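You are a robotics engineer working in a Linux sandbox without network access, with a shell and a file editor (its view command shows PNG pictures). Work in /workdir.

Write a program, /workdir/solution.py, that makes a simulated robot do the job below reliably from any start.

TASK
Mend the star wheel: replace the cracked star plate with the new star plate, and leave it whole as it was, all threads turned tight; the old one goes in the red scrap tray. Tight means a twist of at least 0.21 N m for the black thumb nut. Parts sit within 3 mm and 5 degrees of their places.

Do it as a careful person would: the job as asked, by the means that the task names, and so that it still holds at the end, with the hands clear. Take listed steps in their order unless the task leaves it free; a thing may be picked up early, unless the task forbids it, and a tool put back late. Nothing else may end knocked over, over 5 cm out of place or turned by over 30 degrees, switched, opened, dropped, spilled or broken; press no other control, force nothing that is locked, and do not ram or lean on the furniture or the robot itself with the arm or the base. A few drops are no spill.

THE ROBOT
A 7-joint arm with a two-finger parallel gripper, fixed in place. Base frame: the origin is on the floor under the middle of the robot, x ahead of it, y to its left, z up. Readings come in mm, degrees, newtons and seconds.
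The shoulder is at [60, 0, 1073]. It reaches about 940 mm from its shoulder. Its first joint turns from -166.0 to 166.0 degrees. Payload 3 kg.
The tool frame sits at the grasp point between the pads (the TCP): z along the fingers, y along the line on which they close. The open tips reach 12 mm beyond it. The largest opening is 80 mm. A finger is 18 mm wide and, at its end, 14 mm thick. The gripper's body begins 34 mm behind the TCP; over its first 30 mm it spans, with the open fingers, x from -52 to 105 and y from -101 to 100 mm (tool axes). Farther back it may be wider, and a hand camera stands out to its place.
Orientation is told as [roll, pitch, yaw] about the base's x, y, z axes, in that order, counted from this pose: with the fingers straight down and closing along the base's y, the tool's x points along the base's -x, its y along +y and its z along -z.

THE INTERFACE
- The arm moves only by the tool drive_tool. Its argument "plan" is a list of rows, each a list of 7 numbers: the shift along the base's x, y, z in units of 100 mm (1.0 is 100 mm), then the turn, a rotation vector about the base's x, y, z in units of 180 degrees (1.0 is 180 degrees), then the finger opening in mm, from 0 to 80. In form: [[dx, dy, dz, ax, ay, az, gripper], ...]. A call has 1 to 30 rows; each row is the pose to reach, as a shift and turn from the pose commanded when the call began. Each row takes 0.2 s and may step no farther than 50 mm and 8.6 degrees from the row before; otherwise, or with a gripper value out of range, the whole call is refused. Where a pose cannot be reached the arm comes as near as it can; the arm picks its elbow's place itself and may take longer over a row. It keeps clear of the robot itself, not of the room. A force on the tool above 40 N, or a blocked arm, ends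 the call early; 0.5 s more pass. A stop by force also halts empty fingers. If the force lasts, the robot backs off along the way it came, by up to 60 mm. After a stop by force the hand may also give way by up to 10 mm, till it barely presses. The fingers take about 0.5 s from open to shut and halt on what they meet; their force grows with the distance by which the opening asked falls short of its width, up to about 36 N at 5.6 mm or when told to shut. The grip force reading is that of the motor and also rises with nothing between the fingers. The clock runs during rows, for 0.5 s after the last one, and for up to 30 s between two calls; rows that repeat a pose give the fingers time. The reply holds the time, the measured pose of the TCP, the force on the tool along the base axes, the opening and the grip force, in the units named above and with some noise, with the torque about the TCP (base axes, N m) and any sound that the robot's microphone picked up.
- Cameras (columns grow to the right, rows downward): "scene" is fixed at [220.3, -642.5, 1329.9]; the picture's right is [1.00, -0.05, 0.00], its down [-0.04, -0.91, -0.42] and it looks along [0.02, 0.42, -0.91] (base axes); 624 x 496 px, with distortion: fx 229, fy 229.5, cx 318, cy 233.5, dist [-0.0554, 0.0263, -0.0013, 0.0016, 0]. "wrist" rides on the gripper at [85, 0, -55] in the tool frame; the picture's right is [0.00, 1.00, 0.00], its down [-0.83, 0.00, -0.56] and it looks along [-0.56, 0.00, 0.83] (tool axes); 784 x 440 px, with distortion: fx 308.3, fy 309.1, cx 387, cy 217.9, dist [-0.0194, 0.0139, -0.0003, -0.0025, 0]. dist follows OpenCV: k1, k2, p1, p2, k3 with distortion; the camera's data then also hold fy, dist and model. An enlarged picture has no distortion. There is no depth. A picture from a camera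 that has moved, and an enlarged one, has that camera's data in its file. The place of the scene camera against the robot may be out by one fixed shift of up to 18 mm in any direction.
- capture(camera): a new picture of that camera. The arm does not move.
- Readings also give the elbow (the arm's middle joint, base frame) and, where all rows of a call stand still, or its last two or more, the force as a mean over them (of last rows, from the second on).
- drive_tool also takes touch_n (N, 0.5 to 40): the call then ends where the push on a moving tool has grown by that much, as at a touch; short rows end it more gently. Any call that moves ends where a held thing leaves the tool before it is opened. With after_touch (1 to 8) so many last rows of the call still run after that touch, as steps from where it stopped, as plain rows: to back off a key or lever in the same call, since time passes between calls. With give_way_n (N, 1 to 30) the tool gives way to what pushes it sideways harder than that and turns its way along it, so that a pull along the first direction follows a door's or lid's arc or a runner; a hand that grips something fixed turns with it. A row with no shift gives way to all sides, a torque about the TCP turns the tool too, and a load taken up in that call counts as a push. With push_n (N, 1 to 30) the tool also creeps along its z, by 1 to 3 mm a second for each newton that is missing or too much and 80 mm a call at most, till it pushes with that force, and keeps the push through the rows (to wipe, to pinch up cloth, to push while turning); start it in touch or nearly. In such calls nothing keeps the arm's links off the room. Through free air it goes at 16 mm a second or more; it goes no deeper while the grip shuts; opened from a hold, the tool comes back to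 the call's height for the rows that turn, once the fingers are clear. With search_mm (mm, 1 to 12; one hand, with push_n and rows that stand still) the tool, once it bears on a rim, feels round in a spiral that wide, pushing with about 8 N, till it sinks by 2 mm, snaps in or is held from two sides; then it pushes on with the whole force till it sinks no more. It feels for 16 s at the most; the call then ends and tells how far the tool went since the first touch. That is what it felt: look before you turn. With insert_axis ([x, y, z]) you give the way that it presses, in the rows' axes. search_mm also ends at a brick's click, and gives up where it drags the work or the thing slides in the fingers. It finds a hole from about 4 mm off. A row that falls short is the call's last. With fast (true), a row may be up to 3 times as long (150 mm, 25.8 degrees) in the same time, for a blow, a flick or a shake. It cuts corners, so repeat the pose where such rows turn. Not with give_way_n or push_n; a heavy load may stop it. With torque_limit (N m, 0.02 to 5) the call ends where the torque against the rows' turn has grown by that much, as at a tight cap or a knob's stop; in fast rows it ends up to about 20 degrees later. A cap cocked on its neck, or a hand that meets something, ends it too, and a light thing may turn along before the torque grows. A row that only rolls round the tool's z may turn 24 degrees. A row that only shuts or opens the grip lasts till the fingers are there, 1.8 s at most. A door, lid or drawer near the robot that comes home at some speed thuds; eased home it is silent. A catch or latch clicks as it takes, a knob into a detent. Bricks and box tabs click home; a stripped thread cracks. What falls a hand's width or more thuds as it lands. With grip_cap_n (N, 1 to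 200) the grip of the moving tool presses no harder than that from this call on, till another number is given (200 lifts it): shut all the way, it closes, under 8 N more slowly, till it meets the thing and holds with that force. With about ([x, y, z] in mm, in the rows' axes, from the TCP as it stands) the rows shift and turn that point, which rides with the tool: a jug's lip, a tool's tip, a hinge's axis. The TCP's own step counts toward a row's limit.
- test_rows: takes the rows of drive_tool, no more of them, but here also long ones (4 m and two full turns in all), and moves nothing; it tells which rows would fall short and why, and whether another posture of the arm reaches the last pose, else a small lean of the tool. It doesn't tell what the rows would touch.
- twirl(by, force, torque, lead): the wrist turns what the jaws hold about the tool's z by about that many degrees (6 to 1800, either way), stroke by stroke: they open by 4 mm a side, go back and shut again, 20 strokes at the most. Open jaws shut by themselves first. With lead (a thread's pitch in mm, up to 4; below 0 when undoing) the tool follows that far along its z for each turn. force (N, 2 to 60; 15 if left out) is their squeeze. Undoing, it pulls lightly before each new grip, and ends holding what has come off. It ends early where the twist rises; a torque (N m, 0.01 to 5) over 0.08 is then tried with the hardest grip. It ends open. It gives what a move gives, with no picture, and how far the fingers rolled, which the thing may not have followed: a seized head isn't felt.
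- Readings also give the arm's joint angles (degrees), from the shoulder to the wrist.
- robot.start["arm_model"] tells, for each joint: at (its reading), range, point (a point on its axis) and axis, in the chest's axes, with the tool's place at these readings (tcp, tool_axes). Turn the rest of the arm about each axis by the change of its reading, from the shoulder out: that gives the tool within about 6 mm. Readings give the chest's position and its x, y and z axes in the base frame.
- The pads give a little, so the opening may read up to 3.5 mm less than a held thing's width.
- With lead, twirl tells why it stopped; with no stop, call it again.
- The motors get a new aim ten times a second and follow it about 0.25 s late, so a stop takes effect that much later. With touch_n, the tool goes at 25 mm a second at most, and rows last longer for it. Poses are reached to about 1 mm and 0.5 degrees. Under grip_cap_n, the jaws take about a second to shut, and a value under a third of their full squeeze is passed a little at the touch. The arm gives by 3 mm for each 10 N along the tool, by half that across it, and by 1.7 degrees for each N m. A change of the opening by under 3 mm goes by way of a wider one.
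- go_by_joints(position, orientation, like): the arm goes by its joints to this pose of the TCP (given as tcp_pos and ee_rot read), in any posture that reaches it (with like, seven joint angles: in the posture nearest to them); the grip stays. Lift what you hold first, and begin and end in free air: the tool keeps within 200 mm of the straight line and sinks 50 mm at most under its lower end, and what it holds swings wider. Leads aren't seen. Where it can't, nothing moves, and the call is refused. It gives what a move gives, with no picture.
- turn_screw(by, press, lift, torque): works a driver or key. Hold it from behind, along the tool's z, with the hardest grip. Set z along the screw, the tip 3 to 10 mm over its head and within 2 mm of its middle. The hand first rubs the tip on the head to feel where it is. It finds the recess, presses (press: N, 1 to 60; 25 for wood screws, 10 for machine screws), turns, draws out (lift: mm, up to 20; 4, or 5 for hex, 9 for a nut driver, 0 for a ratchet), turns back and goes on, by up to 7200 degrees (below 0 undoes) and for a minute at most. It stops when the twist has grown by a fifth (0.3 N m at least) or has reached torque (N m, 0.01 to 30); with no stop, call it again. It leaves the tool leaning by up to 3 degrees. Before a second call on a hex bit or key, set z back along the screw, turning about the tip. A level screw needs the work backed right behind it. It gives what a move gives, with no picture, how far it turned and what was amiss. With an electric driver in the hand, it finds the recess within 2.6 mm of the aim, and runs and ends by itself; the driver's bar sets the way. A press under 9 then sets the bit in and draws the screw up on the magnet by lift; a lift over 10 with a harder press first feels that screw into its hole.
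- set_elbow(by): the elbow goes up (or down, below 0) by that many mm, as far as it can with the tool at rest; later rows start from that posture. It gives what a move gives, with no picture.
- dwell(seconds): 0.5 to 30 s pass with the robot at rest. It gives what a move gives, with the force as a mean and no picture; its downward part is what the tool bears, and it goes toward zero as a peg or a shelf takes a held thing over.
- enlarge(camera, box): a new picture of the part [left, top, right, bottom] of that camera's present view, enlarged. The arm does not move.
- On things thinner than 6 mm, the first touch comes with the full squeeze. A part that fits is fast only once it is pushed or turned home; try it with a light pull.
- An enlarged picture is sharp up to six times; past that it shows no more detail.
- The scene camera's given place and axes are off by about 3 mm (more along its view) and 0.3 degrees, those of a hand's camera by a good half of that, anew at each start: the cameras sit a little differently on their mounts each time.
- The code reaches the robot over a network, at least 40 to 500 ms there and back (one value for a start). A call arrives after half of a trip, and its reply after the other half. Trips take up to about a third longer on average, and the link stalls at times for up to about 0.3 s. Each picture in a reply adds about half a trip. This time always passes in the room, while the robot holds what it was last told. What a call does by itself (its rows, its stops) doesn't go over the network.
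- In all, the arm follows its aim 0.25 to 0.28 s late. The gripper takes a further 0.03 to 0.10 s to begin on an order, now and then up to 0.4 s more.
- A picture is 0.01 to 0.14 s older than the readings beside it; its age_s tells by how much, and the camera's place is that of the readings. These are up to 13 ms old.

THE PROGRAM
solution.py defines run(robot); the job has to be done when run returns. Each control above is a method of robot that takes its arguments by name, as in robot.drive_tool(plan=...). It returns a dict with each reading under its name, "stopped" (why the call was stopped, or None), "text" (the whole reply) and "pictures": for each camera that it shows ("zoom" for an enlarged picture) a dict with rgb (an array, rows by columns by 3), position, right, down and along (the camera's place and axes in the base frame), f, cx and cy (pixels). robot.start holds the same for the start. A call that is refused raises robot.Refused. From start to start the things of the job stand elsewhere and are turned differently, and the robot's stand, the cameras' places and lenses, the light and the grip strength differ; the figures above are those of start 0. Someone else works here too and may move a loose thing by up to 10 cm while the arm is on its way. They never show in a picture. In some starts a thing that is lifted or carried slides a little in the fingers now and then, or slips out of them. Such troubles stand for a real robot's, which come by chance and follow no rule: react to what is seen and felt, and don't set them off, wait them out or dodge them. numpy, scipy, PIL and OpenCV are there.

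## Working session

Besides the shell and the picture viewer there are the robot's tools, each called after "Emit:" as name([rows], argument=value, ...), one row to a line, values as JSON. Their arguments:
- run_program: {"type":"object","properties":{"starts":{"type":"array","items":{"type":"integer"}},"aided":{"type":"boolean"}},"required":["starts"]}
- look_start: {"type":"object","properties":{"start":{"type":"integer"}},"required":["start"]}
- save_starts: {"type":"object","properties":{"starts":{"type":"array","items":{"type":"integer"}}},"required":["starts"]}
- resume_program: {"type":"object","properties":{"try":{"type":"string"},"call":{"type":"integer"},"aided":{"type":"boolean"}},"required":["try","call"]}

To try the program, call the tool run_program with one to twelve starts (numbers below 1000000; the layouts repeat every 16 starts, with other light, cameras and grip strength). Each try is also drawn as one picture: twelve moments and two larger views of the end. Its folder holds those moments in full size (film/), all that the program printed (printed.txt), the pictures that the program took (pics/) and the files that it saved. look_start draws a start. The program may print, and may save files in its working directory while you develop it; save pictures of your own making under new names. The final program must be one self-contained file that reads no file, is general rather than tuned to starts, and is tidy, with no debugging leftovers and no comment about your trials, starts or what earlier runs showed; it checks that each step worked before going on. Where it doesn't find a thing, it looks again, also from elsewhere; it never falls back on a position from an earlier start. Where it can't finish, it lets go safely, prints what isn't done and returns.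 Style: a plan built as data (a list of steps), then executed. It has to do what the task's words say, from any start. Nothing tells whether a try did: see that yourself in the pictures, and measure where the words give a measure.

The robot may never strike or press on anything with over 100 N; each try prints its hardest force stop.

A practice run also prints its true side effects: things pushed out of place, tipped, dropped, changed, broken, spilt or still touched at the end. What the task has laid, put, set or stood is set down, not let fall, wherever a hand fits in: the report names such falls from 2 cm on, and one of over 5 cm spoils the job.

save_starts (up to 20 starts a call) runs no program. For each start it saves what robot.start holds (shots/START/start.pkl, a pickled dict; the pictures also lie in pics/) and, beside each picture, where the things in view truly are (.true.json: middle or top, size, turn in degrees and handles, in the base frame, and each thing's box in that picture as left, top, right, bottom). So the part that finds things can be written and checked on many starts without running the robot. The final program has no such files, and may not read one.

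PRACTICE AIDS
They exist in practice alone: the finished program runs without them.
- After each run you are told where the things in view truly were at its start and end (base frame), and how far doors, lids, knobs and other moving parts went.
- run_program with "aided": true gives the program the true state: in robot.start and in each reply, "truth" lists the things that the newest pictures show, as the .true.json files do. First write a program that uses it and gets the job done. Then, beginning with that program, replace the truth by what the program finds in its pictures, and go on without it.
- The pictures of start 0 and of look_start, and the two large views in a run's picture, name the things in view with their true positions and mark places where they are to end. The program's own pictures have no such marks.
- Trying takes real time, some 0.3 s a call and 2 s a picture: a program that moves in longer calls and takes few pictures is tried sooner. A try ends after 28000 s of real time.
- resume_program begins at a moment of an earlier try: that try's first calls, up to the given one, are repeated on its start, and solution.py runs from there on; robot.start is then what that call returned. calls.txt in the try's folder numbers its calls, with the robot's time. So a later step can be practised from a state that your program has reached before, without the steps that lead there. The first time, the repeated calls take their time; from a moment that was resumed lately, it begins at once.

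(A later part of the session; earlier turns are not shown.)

Emit:
run_program(starts=[3215,3214,3200,3209,3202,3208,3211,3213], aided=true)

```text
start 3215: the program ran to its end; ended at 2328 s after 970 calls; force stops 0; side effects: none; picture: runs/035_start3215/film.png
truly, at the start (base frame, mm): new star plate middle [240.0, 622.0, 763.0], turned -33.0 degrees; white star plate middle [421.0, 421.0, 831.0], turned -45.0 degrees; black thumb nut middle [447.0, 447.0, 844.0], turned -45.0 degrees; black thumb nut middle [385.0, 430.0, 844.0], turned -45.0 degrees; black thumb nut middle [430.0, 385.0, 844.0], turned -45.0 degrees; cracked star plate middle [421.0, 421.0, 781.0], turned -45.0 degrees; red scrap tray top [608.0, 226.0, 744.0], turned -45.0 degrees; scrap tray middle [608.0, 226.0, 754.0], turned -45.0 degrees
truly, at the end (base frame, mm): new star plate middle [421.0, 421.0, 781.0], turned -45.0 degrees; spacer middle [446.0, 447.0, 806.0], turned -45.0 degrees; white star plate middle [421.0, 421.0, 831.0], turned -46.0 degrees; black thumb nut middle [447.0, 447.0, 844.0], turned 22.0 degrees; black thumb nut middle [385.0, 430.0, 844.0], turned 155.0 degrees; black thumb nut middle [430.0, 385.0, 844.0], turned 157.0 degrees; cracked star plate middle [608.0, 228.0, 749.0], turned -45.0 degrees; red scrap tray top [608.0, 227.0, 744.0], turned -45.0 degrees; scrap tray middle [608.0, 227.0, 754.0], turned -45.0 degrees
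lay aside nut 1: it slipped out of the fingers
lay aside nut 1: the hand met something
lay aside nut 1: the hand can't get at it
nut 1 is out of reach for now
retrieve lost: the fingers did not get round it
nut 1 is tight: 0.37 N m
nut 2 is tight: 0.35 N m
nut 3 is tight: 0.36 N m
The wheel is mended.

start 3214: the program ran to its end; ended at 383 s after 146 calls; force stops 0; side effects: none; picture: runs/035_start3214/film.png
truly, at the start (base frame, mm): new star plate middle [810.0, 320.0, 763.0], turned -78.0 degrees; spacer middle [832.0, 50.0, 806.0], turned -90.0 degrees; spacer middle [776.0, 82.0, 806.0], turned -90.0 degrees; spacer middle [776.0, 18.0, 806.0], turned -90.0 degrees; white star plate middle [795.0, 50.0, 831.0], turned -90.0 degrees; black thumb nut middle [832.0, 50.0, 844.0], turned -90.0 degrees; black thumb nut middle [776.0, 82.0, 844.0], turned -90.0 degrees; black thumb nut middle [776.0, 18.0, 844.0], turned -90.0 degrees; cracked star plate middle [795.0, 50.0, 781.0], turned -90.0 degrees; red scrap tray top [790.0, -220.0, 744.0], turned -90.0 degrees
truly, at the end (base frame, mm): new star plate middle [810.0, 320.0, 763.0], turned -78.0 degrees; spacer middle [832.0, 50.0, 806.0], turned -90.0 degrees; spacer middle [776.0, 18.0, 806.0], turned -90.0 degrees; white star plate middle [795.0, 50.0, 831.0], turned -90.0 degrees; black thumb nut middle [684.0, -50.0, 748.0], turned -81.0 degrees; black thumb nut middle [776.0, 82.0, 844.0], turned -90.0 degrees; black thumb nut middle [776.0, 18.0, 844.0], turned -90.0 degrees; cracked star plate middle [795.0, 50.0, 781.0], turned -90.0 degrees; red scrap tray top [795.0, -225.0, 744.0], turned -90.0 degrees; scrap tray middle [795.0, -225.0, 754.0], turned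 -90.0 degrees
tuck nut 1 -108 15: the hand met something
tuck nut 1 -108 15: the hand met something
tuck nut 1 -108 15: the hand met something
tuck nut 1 -108 15: the hand met something
tuck nut 1 -108 15: the hand met something
tuck nut 1 -108 15: the hand met something
Not done: tuck nut 1 -108 15; lay aside nut 1; tuck nut 1 -83 15; lay aside nut 1; lay aside nut 2; lay aside nut 3; lay aside white plate; lay aside spacer 1; lay aside spacer 2; lay aside spacer 3; retrieve lost; scrap cracked plate; mount new plate; mount spacer 1; mount spacer 2; mount spacer 3; mount white plate; mount nut 1; mount nut 2; mount nut 3; tighten nut 1; tighten nut 2; tighten nut 3; stand clear

start 3200: the program ran to its end; ended at 2265 s after 885 calls; force stops 2, the hardest at 44 N; side effects: none; picture: runs/035_start3200/film.png
truly, at the start (base frame, mm): new star plate middle [693.0, -382.0, 763.0], turned -123.0 degrees; spacer middle [501.0, -526.0, 806.0], turned -135.0 degrees; white star plate middle [491.0, -562.0, 831.0], turned -135.0 degrees; black thumb nut middle [518.0, -588.0, 844.0], turned -135.0 degrees; black thumb nut middle [501.0, -526.0, 844.0], turned -135.0 degrees; black thumb nut middle [456.0, -572.0, 844.0], turned -135.0 degrees; cracked star plate middle [491.0, -562.0, 781.0], turned -135.0 degrees; red scrap tray top [297.0, -750.0, 744.0], turned -135.0 degrees
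truly, at the end (base frame, mm): new star plate middle [491.0, -562.0, 781.0], turned -135.0 degrees; spacer middle [518.0, -589.0, 806.0], turned -135.0 degrees; white star plate middle [491.0, -561.0, 831.0], turned -135.0 degrees; black thumb nut middle [518.0, -588.0, 844.0], turned -115.0 degrees; black thumb nut middle [501.0, -526.0, 844.0], turned 59.0 degrees; black thumb nut middle [456.0, -572.0, 844.0], turned 60.0 degrees; cracked star plate middle [296.0, -751.0, 749.0], turned -135.0 degrees; red scrap tray top [297.0, -750.0, 744.0], turned -135.0 degrees; scrap tray middle [297.0, -750.0, 754.0], turned -135.0 degrees; leaflet middle [776.0, -707.0, 873.0], turned -146.0 degrees
lay aside nut 1: the hand can't get at it
nut 1 is out of reach for now
retrieve lost: it catches on something
scrap cracked plate: it catches on something
scrap cracked plate: it slipped out of the fingers
nut 1 is tight: 0.45 N m
nut 2 is tight: 0.33 N m
nut 3 is tight: 0.47 N m
The wheel is mended.

start 3209: the program ran to its end; ended at 2145 s after 904 calls; force stops 0; side effects: none; picture: runs/035_start3209/film.png
truly, at the start (base frame, mm): new star plate middle [523.0, 481.0, 763.0], turned -33.0 degrees; spacer middle [730.0, 306.0, 806.0], turned -45.0 degrees; spacer middle [668.0, 289.0, 806.0], turned -45.0 degrees; spacer middle [713.0, 244.0, 806.0], turned -45.0 degrees; white star plate middle [704.0, 279.0, 831.0], turned -45.0 degrees; black thumb nut middle [730.0, 306.0, 844.0], turned -45.0 degrees; black thumb nut middle [668.0, 289.0, 844.0], turned -45.0 degrees; black thumb nut middle [713.0, 244.0, 844.0], turned -45.0 degrees; cracked star plate middle [704.0, 279.0, 781.0], turned -45.0 degrees; red scrap tray top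 [891.0, 85.0, 744.0], turned -45.0 degrees
truly, at the end (base frame, mm): new star plate middle [704.0, 280.0, 781.0], turned -45.0 degrees; spacer middle [730.0, 305.0, 806.0], turned -40.0 degrees; white star plate middle [704.0, 279.0, 831.0], turned -44.0 degrees; black thumb nut middle [730.0, 306.0, 844.0], turned -118.0 degrees; black thumb nut middle [668.0, 289.0, 844.0], turned 156.0 degrees; black thumb nut middle [713.0, 244.0, 844.0], turned 152.0 degrees; cracked star plate middle [892.0, 84.0, 749.0], turned -75.0 degrees; red scrap tray top [891.0, 85.0, 744.0], turned -45.0 degrees; scrap tray middle [891.0, 85.0, 754.0], turned -45.0 degrees
mount nut 1: the hand can't get at it
nut 1 is out of reach; the wheel is opened again
lay aside nut 1: the hand met something
nut 1 is tight: 0.41 N m
nut 2 is tight: 0.36 N m
nut 3 is tight: 0.33 N m
The wheel is mended.

start 3202: the program ran to its end; ended at 2120 s after 883 calls; force stops 0; side effects: none; picture: runs/035_start3202/film.png
truly, at the start (base frame, mm): new star plate middle [382.0, 764.0, 763.0], turned -33.0 degrees; spacer middle [572.0, 526.0, 806.0], turned -45.0 degrees; white star plate middle [562.0, 562.0, 831.0], turned -45.0 degrees; black thumb nut middle [588.0, 588.0, 844.0], turned -45.0 degrees; black thumb nut middle [526.0, 572.0, 844.0], turned -45.0 degrees; black thumb nut middle [572.0, 526.0, 844.0], turned -45.0 degrees; cracked star plate middle [562.0, 562.0, 781.0], turned -45.0 degrees; red scrap tray top [750.0, 368.0, 744.0], turned -45.0 degrees
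truly, at the end (base frame, mm): new star plate middle [563.0, 562.0, 781.0], turned -46.0 degrees; spacer middle [588.0, 587.0, 806.0], turned -45.0 degrees; white star plate middle [562.0, 562.0, 831.0], turned -46.0 degrees; black thumb nut middle [588.0, 588.0, 844.0], turned 33.0 degrees; black thumb nut middle [526.0, 572.0, 844.0], turned 147.0 degrees; black thumb nut middle [572.0, 526.0, 844.0], turned 135.0 degrees; cracked star plate middle [752.0, 370.0, 749.0], turned -45.0 degrees; red scrap tray top [750.0, 368.0, 744.0], turned -45.0 degrees; scrap tray middle [750.0, 368.0, 754.0], turned -45.0 degrees
mount white plate: it is no longer there
mount nut 1: the hand can't get at it
nut 1 is out of reach; the wheel is opened again
mount nut 3: it slipped out of the fingers
nut 1 is tight: 0.50 N m
nut 2 is tight: 0.36 N m
nut 3 is tight: 0.37 N m
The wheel is mended.

start 3208: the program ran to its end; ended at 572 s after 253 calls; force stops 0; side effects: none; picture: runs/035_start3208/film.png
truly, at the start (base frame, mm): new star plate middle [240.0, 622.0, 763.0], turned -33.0 degrees; white star plate middle [421.0, 421.0, 831.0], turned -45.0 degrees; black thumb nut middle [447.0, 447.0, 844.0], turned -45.0 degrees; black thumb nut middle [385.0, 430.0, 844.0], turned -45.0 degrees; black thumb nut middle [430.0, 385.0, 844.0], turned -45.0 degrees; cracked star plate middle [421.0, 421.0, 781.0], turned -45.0 degrees; red scrap tray top [608.0, 226.0, 744.0], turned -45.0 degrees
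truly, at the end (base frame, mm): new star plate middle [240.0, 622.0, 763.0], turned -33.0 degrees; spacer middle [385.0, 430.0, 806.0], turned -45.0 degrees; spacer middle [430.0, 385.0, 806.0], turned -45.0 degrees; white star plate middle [421.0, 421.0, 831.0], turned -45.0 degrees; black thumb nut middle [348.0, 345.0, 748.0], turned 143.0 degrees; black thumb nut middle [385.0, 430.0, 844.0], turned -45.0 degrees; black thumb nut middle [430.0, 385.0, 844.0], turned -45.0 degrees; cracked star plate middle [421.0, 421.0, 781.0], turned -45.0 degrees; red scrap tray top [608.0, 226.0, 744.0], turned -45.0 degrees; scrap tray middle [608.0, 226.0, 754.0], turned -45.0 degrees
lay aside nut 1: the hand met something
lay aside nut 1: the fingers did not get round it
lay aside nut 1: the hand met something
lay aside nut 1: the fingers did not get round it
lay aside nut 1: the hand met something
lay aside nut 1: the fingers did not get round it
Not done: lay aside nut 1; lay aside nut 2; lay aside nut 3; lay aside white plate; lay aside spacer 1; lay aside spacer 2; lay aside spacer 3; retrieve lost; scrap cracked plate; mount new plate; mount spacer 1; mount spacer 2; mount spacer 3; mount white plate; tuck nut 1 -87 -2; mount nut 1; mount nut 2; mount nut 3; tighten nut 1; tighten nut 2; tighten nut 3; stand clear

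start 3211: the program ran to its end; ended at 2729 s after 958 calls; force stops 0; side effects: none; picture: runs/035_start3211/film.png
truly, at the start (base frame, mm): new star plate middle [382.0, 764.0, 763.0], turned -33.0 degrees; spacer middle [526.0, 572.0, 806.0], turned -45.0 degrees; white star plate middle [562.0, 562.0, 831.0], turned -45.0 degrees; black thumb nut middle [588.0, 588.0, 844.0], turned -45.0 degrees; black thumb nut middle [526.0, 572.0, 844.0], turned -45.0 degrees; black thumb nut middle [572.0, 526.0, 844.0], turned -45.0 degrees; cracked star plate middle [562.0, 562.0, 781.0], turned -45.0 degrees; red scrap tray top [750.0, 368.0, 744.0], turned -45.0 degrees
truly, at the end (base frame, mm): new star plate middle [563.0, 563.0, 781.0], turned -45.0 degrees; spacer middle [588.0, 589.0, 806.0], turned -45.0 degrees; white star plate middle [562.0, 562.0, 831.0], turned -44.0 degrees; black thumb nut middle [588.0, 588.0, 844.0], turned 173.0 degrees; black thumb nut middle [526.0, 572.0, 844.0], turned 139.0 degrees; black thumb nut middle [572.0, 526.0, 844.0], turned 153.0 degrees; cracked star plate middle [751.0, 367.0, 749.0], turned -45.0 degrees; red scrap tray top [750.0, 368.0, 744.0], turned -45.0 degrees; scrap tray middle [750.0, 368.0, 754.0], turned -45.0 degrees
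mount nut 2: the hand can't get at it
nut 2 is out of reach; the wheel is opened again
lay aside nut 2: it catches on something
nut 1 is tight: 0.36 N m
nut 2 is tight: 0.37 N m
nut 3 is tight: 0.39 N m
The wheel is mended.

start 3213: the program ran to its end; ended at 1976 s after 856 calls; force stops 0; side effects: none; picture: runs/035_start3213/film.png
truly, at the start (base frame, mm): new star plate middle [240.0, 622.0, 763.0], turned -33.0 degrees; white star plate middle [421.0, 421.0, 831.0], turned -45.0 degrees; black thumb nut middle [447.0, 447.0, 844.0], turned -45.0 degrees; black thumb nut middle [385.0, 430.0, 844.0], turned -45.0 degrees; black thumb nut middle [430.0, 385.0, 844.0], turned -45.0 degrees; cracked star plate middle [421.0, 421.0, 781.0], turned -45.0 degrees; red scrap tray top [608.0, 226.0, 744.0], turned -45.0 degrees; scrap tray middle [608.0, 226.0, 754.0], turned -45.0 degrees
truly, at the end (base frame, mm): new star plate middle [420.0, 421.0, 781.0], turned -45.0 degrees; spacer middle [446.0, 447.0, 806.0], turned -45.0 degrees; white star plate middle [421.0, 421.0, 831.0], turned -45.0 degrees; black thumb nut middle [447.0, 447.0, 844.0], turned 9.0 degrees; black thumb nut middle [385.0, 430.0, 844.0], turned 153.0 degrees; black thumb nut middle [430.0, 385.0, 844.0], turned 153.0 degrees; cracked star plate middle [609.0, 229.0, 749.0], turned -45.0 degrees; red scrap tray top [608.0, 226.0, 744.0], turned -45.0 degrees; scrap tray middle [608.0, 226.0, 754.0], turned -45.0 degrees
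mount white plate: it slipped out of the fingers
tuck nut 1 -94 21: the hand met something
nut 1 is tight: 0.35 N m
nut 2 is tight: 0.34 N m
nut 3 is tight: 0.33 N m
The wheel is mended.
```

```bash
cd /workdir; ls; ls runs | tail -15; wc -l src/*; cat build.sh
```

```text
build.sh
pics
runs
shots
solution.py
src
start0
tmp
033_start3214
033_start3215
034_start3200
034_start3202
034_start3209
034_start3214
034_start3215
035_start3200
035_start3202
035_start3208
035_start3209
035_start3211
035_start3213
035_start3214
035_start3215
  369 src/a_vision.py
  131 src/b_arm.py
  861 src/c_job.py
  112 src/z_dev.py
 1473 total
#!/bin/sh
cd /workdir
if [ "$1" = final ]; then cat src/a_vision.py src/b_arm.py src/c_job.py > solution.py
else cat src/a_vision.py src/b_arm.py src/c_job.py src/z_dev.py $1 > solution.py; fi
python3 -c "import ast;ast.parse(open('solution.py').read())"
```

```bash
cd /workdir; cat src/c_job.py
```

```text
# ---------------------------------------------------------------- the parts

PITCH = 1.25          # of the studs' thread
STUD_TIPS = 9.0       # heights over the white plate's top face, when it is in its place
FLANGE = -60.0
BENCH = -96.0
TRAVEL = 70.0
OVERVIEW = 190.0
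ALOFT = 290.0
TIGHT = 0.32          # N m; the task asks for 0.21 at least
TRIES = 6

# The hand's palm, body, back, camera and the camera's stalk in its own frame: ends in x, half width and underside.
HAND_BLOCKS = [(-21, 21, 102, 34), (-35, 35, 102, 46), (0, 52, 20, 43), (-105, -72, 25, 43), (-72, 0, 25, 60)]

# Points on what is fixed of the wheel: the tips of the studs and the rims of the flange and of the foot.
FIXTURE = np.vstack([*[circle(stud + STUD_TIPS * UP, 4, 1.0)[0] for stud in STUDS], circle(FLANGE * UP, 50, 8.0)[0],
                     square(65) + (BENCH + 12) * UP])


def is_dark(face, ground):
    return face.sum() < 0.6 * ground.sum()


def is_green(face, ground):
    return face[1] > max(face[0], face[2], 1.15 * (face[0] + face[2]) / 2)


def is_pale(face, ground):
    return not is_dark(face, ground) and not is_green(face, ground) and face.max() < 1.7 * face.min()


@dataclass(frozen=True, eq=False)
class Kind:
    shape: object
    coloured: object  # tells from the colours of its face and of the ground round it whether it can be this
    share: float      # of its edges that a close picture has to show
    room: float       # radius of bare bench that it needs
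    grips: tuple      # poses of the hand in the part's frame
    opening: float    # of the fingers, to reach over it
    width: float      # that the fingers read when they hold it
    lies: tuple = ()  # the ways (yaw, tilt) in which a turned part can come to rest

    @property
    def height(self):
        return self.shape.height

    @property
    def is_plate(self):
        return isinstance(self.shape, StarPlate)


def round_grips(depth):
    return tuple(level(-depth * UP, yaw) for yaw in range(0, 360, 30))


def tooth_grips(radius):
    """Across the neck of a tooth between two studs, with the finger tips just short of the lower face."""
    return tuple(level(radius * heading(a) + 3.7 * UP, a + 180) for a in (60, 180, 300))


NUT = Kind(THUMB_NUT, is_dark, 0.47, 30, round_grips(1.5), 44, 27,
           ((0, 0), (0, 180), *product(range(0, 360, 20), (47, 90))))
SPACER = Kind(TUBE, is_pale, 0.55, 30, round_grips(7), 36, 17.6, ((0, 0), *product(range(0, 180, 10), (90,))))
WHITE = Kind(WHITE_PLATE, is_pale, 0.62, 100, tooth_grips(67.5), 57, 44)
GREEN = Kind(GREEN_PLATE, is_green, 0.62, 100, tooth_grips(67), 46, 34)


@dataclass(eq=False)
class Part:
    kind: Kind
    seat: Pose            # its place in the wheel, in the wheel's frame
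    pose: Pose = None     # where it was last seen or put
    berth: object = None  # the spot that is kept for its foot while it is off the wheel
    astray: bool = False  # whether it is a turned part that may have fallen over, which one picture can't tell


def bill_of_parts():
    parts = {"white plate": Part(WHITE, Pose()), "cracked plate": Part(GREEN, Pose(-50 * UP)),
             "new plate": Part(GREEN, Pose(-50 * UP))}
    for number, stud in enumerate(STUDS, 1):
        parts[f"nut {number}"] = Part(NUT, Pose(stud + 16 * UP))
        parts[f"spacer {number}"] = Part(SPACER, Pose(stud - 10 * UP))
    return parts


def looks_like(view, kind, pose):
    """Whether that pose is fairly in view and has the part's colour."""
    shape = kind.shape
    ring = (shape.radius * 1.2 + 10) * heading(np.arange(0, 360, 10)) - kind.height * UP
    return (view.shows(view.project(pose.apply(shape.points))).mean() > 0.4
            and kind.coloured(view.colour(pose.apply(shape.face)), view.colour(pose.apply(ring))))


def recognise(view, kind, guess):
    """The share of the part's edges that lie on edges near guess (0 if the colour is wrong), and its pose."""
    guesses = [guess, guess * level((0, 0, 0), 60)] if kind.is_plate else [guess]
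    slack = [5, 5, 8, 5, 5, 3] if kind.is_plate else [4, 4, 0, 0, 0, 0]
    fits = [fit([view], kind.shape, start, slack, (6, 4, 3, 2, 2)) for start in guesses]
    pose, share, _ = max(fits, key=lambda found: found[1])
    return share * looks_like(view, kind, pose), pose


def sightings(views, kind, centres, count, least_share):
    """Poses in the boxes round those centres where the views agree on a turned part, the best first."""
    shape, found = kind.shape, []
    for guess in (guess for centre in centres for guess in sweep(views, shape, kind.lies, centre, count)):
        pose, share, _ = fit(views, shape, guess, [2, 2, 2, 0, 0, 5], (3, 2, 2))
        shown = np.concatenate([view.shows(view.project(pose.apply(shape.edges(pose.inv().apply(view.pose.p))[0])))
                                for view in views])
        if share > least_share and shown.mean() > 0.6:
            found.append(((share - 0.4) * shown.sum(), pose))
    return [pose for _, pose in sorted(found, key=lambda item: -item[0])]


def rescue_grips(part):
    """Ways to take a turned part however it lies: poses of the hand, each with its span and its drawback."""
    shape, axis = part.kind.shape, part.pose.R.apply(UP)
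    centre, points = middle(shape, part.pose), part.pose.apply(shape.points)
    for yaw in bearing(axis) + np.arange(0, 360, 30 if abs(axis[2]) > 0.9 else 90):
        length, span, _ = np.ptp(about_z(-yaw).apply(points), axis=0)
        leeway = 14 if length > 30 else 4
        for shift, lean in [*product((0, -leeway, leeway), (0, -15, 15, -30, 30)), (-10, -30)]:
            z = max(points[:, 2].min() + 15.5 + abs(lean) / 15, points[:, 2].max() - 7)
            hand = Pose(at_height(centre + shift * heading(yaw), z), about_z(yaw) * about_y(lean))
            yield hand, span, 3 * (abs(lean) + abs(shift) + abs(span - part.kind.width))


def wheel_in(view, centre, reach, heights, step):
    """Poses that the view offers for the whole wheel: a white plate with three dark nuts on it."""
    for z in heights:
        for _, guess in match(view, WHITE_PLATE, Pose(at_height(centre, z)), reach, step, 2):
            pose, share, _ = fit([view], WHITE_PLATE, guess, [15, 15, 30, 0, 0, 5], (4, 3, 2, 2, 2))
            turns = [pose, pose * level((0, 0, 0), 60)]
            face = view.colour(pose.apply(WHITE_PLATE.face))
            nuts = [np.max([view.colour(p.apply(THUMB_NUT.face + stud + 16 * UP)) for stud in STUDS], 0) for p in turns]
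            darker = int(np.argmin(np.sum(nuts, 1)))
            if share > 0.55 and is_pale(face, face) and is_dark(nuts[darker], face):
                yield turns[darker]


def tray_in(view, centre, step=3.0):
    """The pose of the tray's rim (None without a large red patch), and the share of the tray that is in view.

    A spot counts as tray if the picture is red there both at the rim's height and at the floor's.
    """
    grid = centre + square_grid(400, step)
    pixels = view.project(np.stack([grid, grid - (TRAY_HEIGHT - TRAY_FLOOR) * UP]))
    colour, shown = view.sample(pixels), view.shows(pixels).all(0)
    red = shown & (colour[..., 0] > 1.4 * colour[..., 1:].max(-1)).all(0)
    votes, cells = (2 * red - shown).astype(np.float32), square_grid(1.45 * TRAY_HALF, step)

    def covered(points, pose):
        return np.abs(pose.inv().apply(points)[..., :2]).max(-1) < TRAY_HALF

    yaws = np.arange(0, 90, 2.0)
    scores = np.array([cv2.filter2D(votes, -1, covered(cells, level((0, 0, 0), yaw)).astype(np.float32),
                                    borderType=cv2.BORDER_CONSTANT) for yaw in yaws])
    turn, row, column = np.unravel_index(scores.argmax(), scores.shape)
    pose = level(grid[row, column], yaws[turn])
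    inside = covered(grid, pose)
    return (pose if red[inside].mean() > 0.25 else None), shown[inside].mean()


def bare_bench(view, centre, step=4.0):
    """A grid round centre at the bench's height, and how far each cell is from anything but bare bench."""
    grid = centre + square_grid(380, step)
    pixels = view.project(grid)
    shown = view.shows(pixels)
    image = cv2.GaussianBlur(np.log(view.sample(pixels) + 12), (0, 0), 0.8)
    slope = np.hypot(cv2.Sobel(image, cv2.CV_32F, 1, 0), cv2.Sobel(image, cv2.CV_32F, 0, 1)).max(2) / 8
    hue = image - image.mean(2, keepdims=True)
    near = shown & (np.abs(apart(grid, centre) - 140) < 20)
    plain = shown & (slope < 0.035) & (np.abs(hue - np.median(hue[near], 0)).max(2) < 0.06)
    _, marks, sizes, _ = cv2.connectedComponentsWithStats((~plain).astype(np.uint8))
    plain |= sizes[marks, cv2.CC_STAT_AREA] * step ** 2 < 200    # specks and stains, smaller than any part
    count, patches = cv2.connectedComponents(plain.astype(np.uint8), connectivity=4)
    bench = patches == 1 + np.bincount(patches[near], minlength=count + 1)[1:].argmax()
    return grid, step * cv2.distanceTransform(np.pad(bench, 1).astype(np.uint8), cv2.DIST_L2, 5)[1:-1, 1:-1]


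# ---------------------------------------------------------------- the job

class Job:
    def __init__(self, robot, plan):
        self.robot = robot
        self.plan = list(plan)    # the steps still to come
        self.arm = Arm(robot)
        self.parts = bill_of_parts()
        self.wheel = None     # the white plate's seat, with x along the stud that points away from the robot
        self.tray = None      # the middle of its rim
        self.held = None      # the part in the fingers
        self.in_hand = None   # its pose in the hand's frame
        self.missed = []      # poses of the hand that have given no hold since the last one
        self.lost = []        # turned parts that are out of sight or reach till the wheel is stripped

    def height(self, over_wheel):
        return self.wheel.p[2] + over_wheel

    def travel(self, hand):
        self.arm.travel(hand, self.height(TRAVEL))

    def within_reach(self, p):
        out = at_height(p - self.arm.shoulder, 0)
        return p + out * (np.clip(np.linalg.norm(out), 340, 765) / np.linalg.norm(out) - 1)

    # ------------------------------------------------------------ finding things

    def look(self, at, over_wheel=TRAVEL):
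        """A picture with that point well in view."""
        z = self.height(over_wheel)
        back = 0.47 * (z + self.arm.mount.p[2] - at[2]) + self.arm.mount.p[0]
        self.travel(level(self.within_reach(at_height(at, z) - back * heading(self.wheel.yaw)), self.wheel.yaw))
        return self.view()

    def view(self):
        if self.held is None:
            return self.arm.view()
        rim = self.held.kind.shape.radius * heading(np.arange(0, 360, 20))
        return self.arm.view(hidden=[self.in_hand.apply(np.vstack([rim, rim - self.held.kind.height * UP]))])

    def sightings_of_wheel(self):
        """Rough poses of the wheel, from both cameras, first as the arm stands and then with it swung aside."""
        arm = self.arm
        heights = sorted(range(580, 1100, 30), key=lambda z: abs(z - 820))
        for turn in (0, -35, 35, -70, 70):
            arm.travel(Pose(arm.shoulder, about_z(turn)) * Pose(-arm.shoulder) * arm.home, arm.home.p[2])
            for view in (View(self.robot.capture(camera="scene")["pictures"]["scene"]), arm.view()):
                yield from wheel_in(view, arm.shoulder + [250, 0, 0], 850, heights, 5.0)

    def places(self, last):
        """Spots that cover the bench, beginning where a thing was last."""
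        spots = [self.wheel.apply([u, v, BENCH]) for u in (20, -150) for v in range(-420, 421, 210)]
        centre = at_height((last or self.wheel).p, self.height(BENCH))
        return [centre] + sorted(spots, key=lambda spot: apart(spot, centre))

    def taken(self, part, pose):
        """Whether another part is known to be there."""
        offsets = [(other.kind, middle(other.kind.shape, other.pose) - middle(part.kind.shape, pose))
                   for other in self.parts.values() if other is not part and other.pose]
        return any(abs(off[2]) < 30 and apart(off, 0) < (kind.shape.radius if kind is part.kind else 9)
                   for kind, off in offsets)

    def shortlist(self, part, poses):
        """The first few of the poses that are distinct and not those of other parts."""
        shape, found = part.kind.shape, []
        for pose in poses:
            if not self.taken(part, pose) and all(apart(middle(shape, pose), middle(shape, f)) > 10 for f in found):
                found.append(pose)
        return found[:3]

    @staticmethod
    def confirm(view, part, guess):
        """The part's pose, if the view shows it close to guess."""
        share, pose = recognise(view, part.kind, guess)
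        return pose if share > part.kind.share else None

    def plates_in(self, view, part, planes, reach):
        """Poses in or near those planes where the view seems to show the plate, the best first."""
        kind = part.kind
        matches = [item for plane in planes for item in match(view, kind.shape, plane, reach, 5.0, 2)]
        guesses = (guess for _, guess in sorted(matches, key=lambda item: -item[0]) if looks_like(view, kind, guess))
        found = sorted((recognise(view, kind, guess) for guess in islice(guesses, 30)), key=lambda item: -item[0])
        return self.shortlist(part, [pose for share, pose in found if share > kind.share - 0.08])

    def borne(self, part, poses):
        """Those of the poses in which the bench or a known thing could bear the part."""
        obstacles = KDTree(self.obstacles(part))
        for pose in poses:
            points = pose.apply(part.kind.shape.points)
            if points[:, 2].min() < self.height(BENCH) + 12 or obstacles.query(points)[0].min() < 15:
                yield pose

    def examine(self, part, at, close):
        """Poses round that point where three pictures, close or from high up, agree on the turned part."""
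        at, side = at_height(at, self.height(-50)), heading(self.wheel.yaw + 90)
        height = TRAVEL + 60 * (apart(at, self.wheel.p) < 90) if close else OVERVIEW
        views = [self.look(at + shift * side, height) for shift in (-90, 0, 90)]
        floor = at_height(at, self.height(BENCH) + 2 + BOX[2] / 2)
        centres = list(floor + square_grid(0 if close else 160, BOX[0]).reshape(-1, 3))
        centres += [centre + BOX[2] * UP for centre in centres if apart(centre, self.wheel.p) < 130]
        count, least_share = (30, 0.72) if close else (4, 0.6)
        return self.shortlist(part, self.borne(part, sightings(views, part.kind, centres, count, least_share)))

    def spot(self, part, guess):
        """Look closely at guess. Tells whether the part is about there, and notes its pose."""
        pose = None
        if not part.astray:
            view = self.look(guess.p)
            pose = self.confirm(view, part, guess)
        if pose is None and part.kind.is_plate:
            pose = next((self.confirm(view, part, near) for near in self.plates_in(view, part, [guess], 40)), None)
        elif pose is None:
            pose = next(iter(self.examine(part, middle(part.kind.shape, guess), close=True)), None)
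< truncated lines 297-523 >
...(at_height(part.pose.p, place.p[2]), part.pose.yaw)
        self.check(part, place, 12)

    def park(self, part):
        """Set the held part down at its berth. A berth that it can't be lowered onto is given up."""
        if part.berth is None:
            self.plan_berth(part)
        place = level(part.berth + part.kind.height * UP, self.wheel.yaw)
        self.carry(place, 30)
        try:
            self.set_down(place)
        except Trouble:
            if self.held and self.arm.holding:
                part.berth = None
            raise

    def put_in_tray(self, part):
        for _ in range(3):
            place = level(self.tray.p + (TRAY_FLOOR + part.kind.height - TRAY_HEIGHT) * UP, self.wheel.yaw)
            self.carry(place, 30)
            seen, _ = tray_in(self.view(), self.tray.p)
            if seen is None:
                break
            if apart(seen.p, self.tray.p) < 8:
                self.set_down(place)
                return
            self.tray = seen
        raise Trouble("the tray is no longer there")

    def put_on_studs(self, part):
        """Thread the held part onto the studs, feeling round if it meets their tips, and lower it to its seat."""
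        arm, kind = self.arm, part.kind
        seat, turn = self.wheel * part.seat, kind.shape.period
        slide = self.height(STUD_TIPS) + kind.height - seat.p[2]
        if self.clearance(self.hand_for(seat, turn), part) < -2:
            raise Trouble("this grip leaves the hand no room at the wheel")
        self.carry(seat, turn)
        for offset in [np.zeros(3), *1.3 * heading(np.arange(0, 360, 60)), *2.6 * heading(np.arange(0, 360, 30))]:
            hand = self.line_up(Pose(seat.p + offset, seat.R), turn, slide + 3)
            if arm.feel(hand.raised(slide - 6), 1.0, touch=4):
                break
        else:
            raise Trouble("it does not go onto the studs")
        self.touch_down(Pose(at_height(arm.pose.p, hand.p[2]), arm.pose.R))
        self.let_go(kind.opening)
        part.pose = seat
        self.check(part, seat, 3)
        part.pose = seat

    def start_thread(self, nut):
        """Stand the held nut on its stud."""
        seat = self.wheel * nut.seat
        slide = self.height(STUD_TIPS) + NUT.height - seat.p[2]
        self.carry(seat, 30)
        self.touch_down(self.line_up(seat, 30, slide + 3).raised(slide - 2))

    def run_down(self, nut):
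        """Twirl the nut between the fingers down its stud till the twist rises."""
        arm = self.arm
        self.held, nut.pose = None, self.wheel * nut.seat
        for _ in range(4):
            arm.twirl(1800, force=20, torque=TIGHT)
            if arm.stopped:
                break
        self.let_go(NUT.opening)
        self.check(nut, self.wheel * nut.seat, 2.2)

    def lift(self):
        """Feel the held part up to the travelling height. Tells whether it got there."""
        return self.arm.feel(self.arm.pose.raised(max(0.0, self.height(TRAVEL) - self.arm.pose.p[2])), 4, touch=15)

    def put_down(self):
        """Set down what the hand holds, at its berth or else right below, and get clear."""
        arm, part = self.arm, self.held
        if part and arm.holding:
            if part.berth is not None and self.lift():
                arm.unwind(self.height(ALOFT))
                self.travel(level(at_height(part.berth, self.height(TRAVEL)), self.wheel.yaw) * Pose(-self.in_hand.p))
            arm.feel(Pose(at_height(arm.pose.p, self.height(BENCH)), arm.pose.R), 3, touch=4)
        if part:
            part.astray = not part.kind.is_plate
        self.let_go(max(arm.width + 8, 44))

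    def recover(self):
        """Get the hand clear, with its part if it still holds it well."""
        if self.held and self.arm.holding and not self.held.astray:
            self.lift()
        else:
            self.put_down()
        self.arm.unwind(self.height(ALOFT))

    # ------------------------------------------------------------ standing up what has fallen

    def open_spot(self, part):
        """A spot in easy reach, either side of the wheel, with bare bench round it and room for a leaning hand."""
        obstacles, spots = KDTree(self.obstacles(part)[:, :2]), []
        for side in (-1, 1):
            place = self.wheel.apply([-180, 280 * side, BENCH])
            grid, free = bare_bench(self.look(place, OVERVIEW), place)
            room = np.minimum(2 * free, obstacles.query(grid[..., :2])[0])
            room[abs(apart(grid, self.arm.shoulder) - 540) > 130] = 0
            spots.append((room.max(), grid.reshape(-1, 3)[room.argmax()]))
        return max(spots, key=lambda spot: spot[0])[1]

    def rescue_grip(self, part):
        """The best way to take the turned part as it lies: whether it is barred, the hand's pose and the span."""
        options = [(self.clearance(hand, part, span + 14) < 0, self.awkwardness(hand, part, span + 14) + drawback,
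                    hand, span) for hand, span, drawback in rescue_grips(part)]
        is_barred, _, hand, span = min(options, key=lambda option: option[:2])
        return is_barred, hand, span

    def is_out_of_reach(self, part):
        """Whether a part has fallen out of sight, or a nut lies so far under the white plate that it bars the hand."""
        if part.astray and not self.search(part):
            return True
        return (part.kind is NUT and not self.is_on_studs(part) and self.is_on_studs(self.parts["white plate"])
                and self.rescue_grip(part)[0])

    def seize(self, part, hand, span, lift):
        """Take a fallen part with the hand in that pose, and draw it back."""
        arm = self.arm
        if self.clearance(hand, part, span + 14) < -3:
            raise Trouble("the hand can't get at it")
        self.missed.append(hand)
        arm.opening, part.astray = span + 14, True
        self.travel(hand.backed(100))
        self.close_in(hand)
        arm.grip(0, give_way_n=3.0)
        self.take_hold(part, span)
        if not arm.feel(arm.pose.backed(lift), 4, touch=10):
            raise Trouble("it catches on something")

    def lay_down(self, part):
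        """Lower the held part to the bench as it hangs, and leave it to settle."""
        arm = self.arm
        lowest = (arm.pose * self.in_hand).apply(part.kind.shape.points)[:, 2].min()
        self.touch_down(arm.pose.raised(self.height(BENCH) - lowest), leeway=9)
        self.let_go(arm.width + 20)
        arm.unwind(self.height(ALOFT))

    def shift(self, part, spot, turn, yaw):
        """Lay the part at the spot, turned back by turn; if its turn doesn't matter, with the hand at that yaw."""
        _, hand, span = self.rescue_grip(part)
        centre = middle(part.kind.shape, part.pose)
        self.seize(part, hand, span, 100)
        self.travel(level(spot + 55 * UP, yaw - hand.yaw if turn is None else -turn) * Pose(-centre) * hand)
        self.lay_down(part)

    def tip(self, part, spot, yaw):
        """Take the lying part with the hand leaning one way, and set it down with the hand leaning the other."""
        arm, kind, tilt = self.arm, part.kind, part.pose.tilt
        part.pose = lying(kind.shape, middle(kind.shape, part.pose), yaw, tilt)
        point = at_height(part.pose.apply(kind.grips[0].p), self.height(BENCH) + 17.5)
        self.seize(part, Pose(point, about_z(yaw) * about_y(-30)), kind.width, 45)
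        goal = Pose(at_height(spot, arm.pose.p[2]), about_z(yaw) * about_y(min(tilt - 30, 52)))
        if not (arm.line(goal, 10) and arm.is_at(goal, 6, 4)):
            raise Trouble("the hand did not get to its place")
        self.lay_down(part)

    def rescue(self, part):
        """Bring a turned part that has fallen over, or into a corner, to an open spot and stand it up there."""
        spot = None
        for _ in range(8):
            tilt = part.pose.tilt
            if tilt < 20 and (self.is_on_studs(part) or self.clearance(self.best_grip(part), part) > 0):
                return
            spot = self.open_spot(part) if spot is None else spot
            yaw = bearing(spot - self.arm.shoulder) + 90    # the wrist can lean farthest sideways
            turn = wrap(bearing(part.pose.R.apply(-UP)) - yaw, 180 if part.kind is SPACER else 360)
            turn = turn if 20 < tilt < 160 else None
            if tilt > 20 and apart(middle(part.kind.shape, part.pose), spot) < 40 and abs(turn or 0) < 25:
                self.tip(part, spot, yaw + (turn or 0))
            else:
                self.shift(part, spot, turn, yaw)
            self.find(part)
        raise Trouble("it does not stay upright")

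    # ------------------------------------------------------------ the steps

    def survey(self):
        """Find the wheel, and measure it and the hand camera's mount from several sides."""
        arm = self.arm
        for rough in self.sightings_of_wheel():
            outward = bearing(rough.p - arm.shoulder)
            self.wheel = level(rough.p, outward)
            view = self.look(rough.p, OVERVIEW)
            close = next(wheel_in(view, rough.p, 100, rough.p[2] + np.array([0, 20, -20, 40, -40]), 3.0), None)
            if close:
                break
        else:
            raise Trouble("the wheel is nowhere to be seen")
        self.wheel = level(close.p, outward + wrap(close.yaw - outward, 120))
        views = [view]
        for place, yaw, pitch in CALIBRATION:
            self.travel(self.wheel * Pose(place, about_z(yaw) * about_y(pitch)))
            views.append(arm.view())
        mount = arm.mount
        for reaches in ((12, 8, 5, 3), (3, 2, 2)):
            self.wheel, share, mount = fit(views, WHITE_PLATE, self.wheel, [5, 5, 5, 0, 0, 3], reaches, mount)
        if share < 0.55:
            raise Trouble("the views of the wheel do not agree")
        arm.mount = mount
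        for name, part in self.parts.items():
            if name != "new plate":
                part.pose = self.wheel * part.seat

    def locate_tray(self):
        for place in self.places(self.tray):
            for _ in range(3):
                pose, in_view = tray_in(self.look(place, OVERVIEW), place + TRAY_HEIGHT * UP)
                if pose is None:
                    break
                if in_view > 0.9 and apart(pose.p, place) < 100:
                    self.tray = pose
                    return
                place = pose.p - TRAY_HEIGHT * UP
        raise Trouble("the tray is nowhere to be seen")

    def locate(self, name):
        """Find a loose part; the spot where it lies is kept for it."""
        part = self.parts[name]
        self.find(part)
        part.berth = part.pose.p - part.kind.height * UP

    def lay_aside(self, name):
        """Take the part off the wheel. If it gets out of reach it is left till the wheel is open."""
        part = self.parts[name]
        if not self.held:
            if self.is_on_studs(part):
                self.plan_berth(part)
            if self.is_out_of_reach(part):
                print(f"{name} is out of reach for now")
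                part.pose = None
                self.lost.append(part)
                return
            self.pick(part)
        self.park(part)

    def retrieve_lost(self):
        """Look again for what was out of reach, now that the wheel is open."""
        while self.lost:
            if not self.held:
                self.pick(self.lost[0])
            self.park(self.lost[0])
            self.lost.pop(0)

    def scrap(self, name):
        part = self.parts[name]
        self.locate_tray()
        if not self.held:
            self.pick(part)
        self.put_in_tray(part)

    def reopen(self, name):
        """Plan to take off what covers that nut, to fetch it out, and to build the wheel up again."""
        layers = NUTS + ["white plate"] + (SPACERS if self.parts[name].astray else [])
        covers = [other for other in layers if other != name and self.is_on_studs(self.parts[other])]
        print(f"{name} is out of reach; the wheel is opened again")
        self.plan[:0] = [*[(Job.lay_aside, other) for other in covers + [name]], (Job.retrieve_lost,),
                         *[(Job.mount, other) for other in covers[::-1] + [name]]]

    def mount(self, name):
        """Put the part in its place in the wheel. After a failed try it is first set down for a fresh grip."""
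        part = self.parts[name]
        if self.held:
            self.park(part)
        if part.kind is NUT and self.is_out_of_reach(part):
            self.reopen(name)
            return
        self.pick(part)
        if part.kind is NUT:
            self.start_thread(part)
            self.run_down(part)
        else:
            self.put_on_studs(part)

    def tighten(self, name):
        """Turn the nut on in small steps till the wrist reads the twist."""
        arm, nut = self.arm, self.parts[name]
        self.reach_over(nut)
        arm.grip(0)
        for _ in range(25):
            arm.line(arm.pose * level((0, 0, 0), -1.5), 1)
            if arm.torque[2] > TIGHT:
                print(f"{name} is tight: {arm.torque[2]:.2f} N m")
                self.let_go(NUT.opening)
                return
        self.run_down(nut)
        raise Trouble("it was still loose")

    def stand_clear(self):
        self.look(self.wheel.apply([-60, 0, 0]), OVERVIEW)

    def do(self, step, *names):
        """Carry out a step of the plan, with further tries after a trouble. Tells whether it is done."""
        for attempt in range(TRIES):
            try:
                if attempt and self.wheel:
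                    self.recover()
                step(self, *names)
                return True
            except (Trouble, self.robot.Refused) as trouble:
                print(f"{words(step, *names)}: {trouble}")
        return False


def words(step, *names):
    return " ".join([step.__name__.replace("_", " "), *names])


# Poses of the hand in the wheel's frame (place, yaw, pitch) from which the camera is calibrated.
CALIBRATION = [((0, 0, 110), 180, 0), ((0, 0, 110), 90, 0), ((-40, 0, 135), 0, -25), ((-20, 70, 110), 0, 0),
               ((0, 0, 75), 0, 0)]

NUTS = ["nut 1", "nut 2", "nut 3"]
SPACERS = ["spacer 1", "spacer 2", "spacer 3"]
PLAN = [
    (Job.survey,),
    (Job.locate_tray,),
    (Job.locate, "new plate"),
    *[(Job.lay_aside, name) for name in NUTS + ["white plate"] + SPACERS],
    (Job.retrieve_lost,),
    (Job.scrap, "cracked plate"),
    *[(Job.mount, name) for name in ["new plate"] + SPACERS + ["white plate"] + NUTS],
    *[(Job.tighten, name) for name in NUTS],
    (Job.stand_clear,),
]


def run(robot):
    job = Job(robot, PLAN)
    while job.plan:
        step = job.plan.pop(0)
        if not job.do(*step):
            if job.wheel:
                job.do(Job.put_down)
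            print("Not done:", "; ".join(words(*left) for left in [step, *job.plan]))
            return
    print("The wheel is mended.")
```

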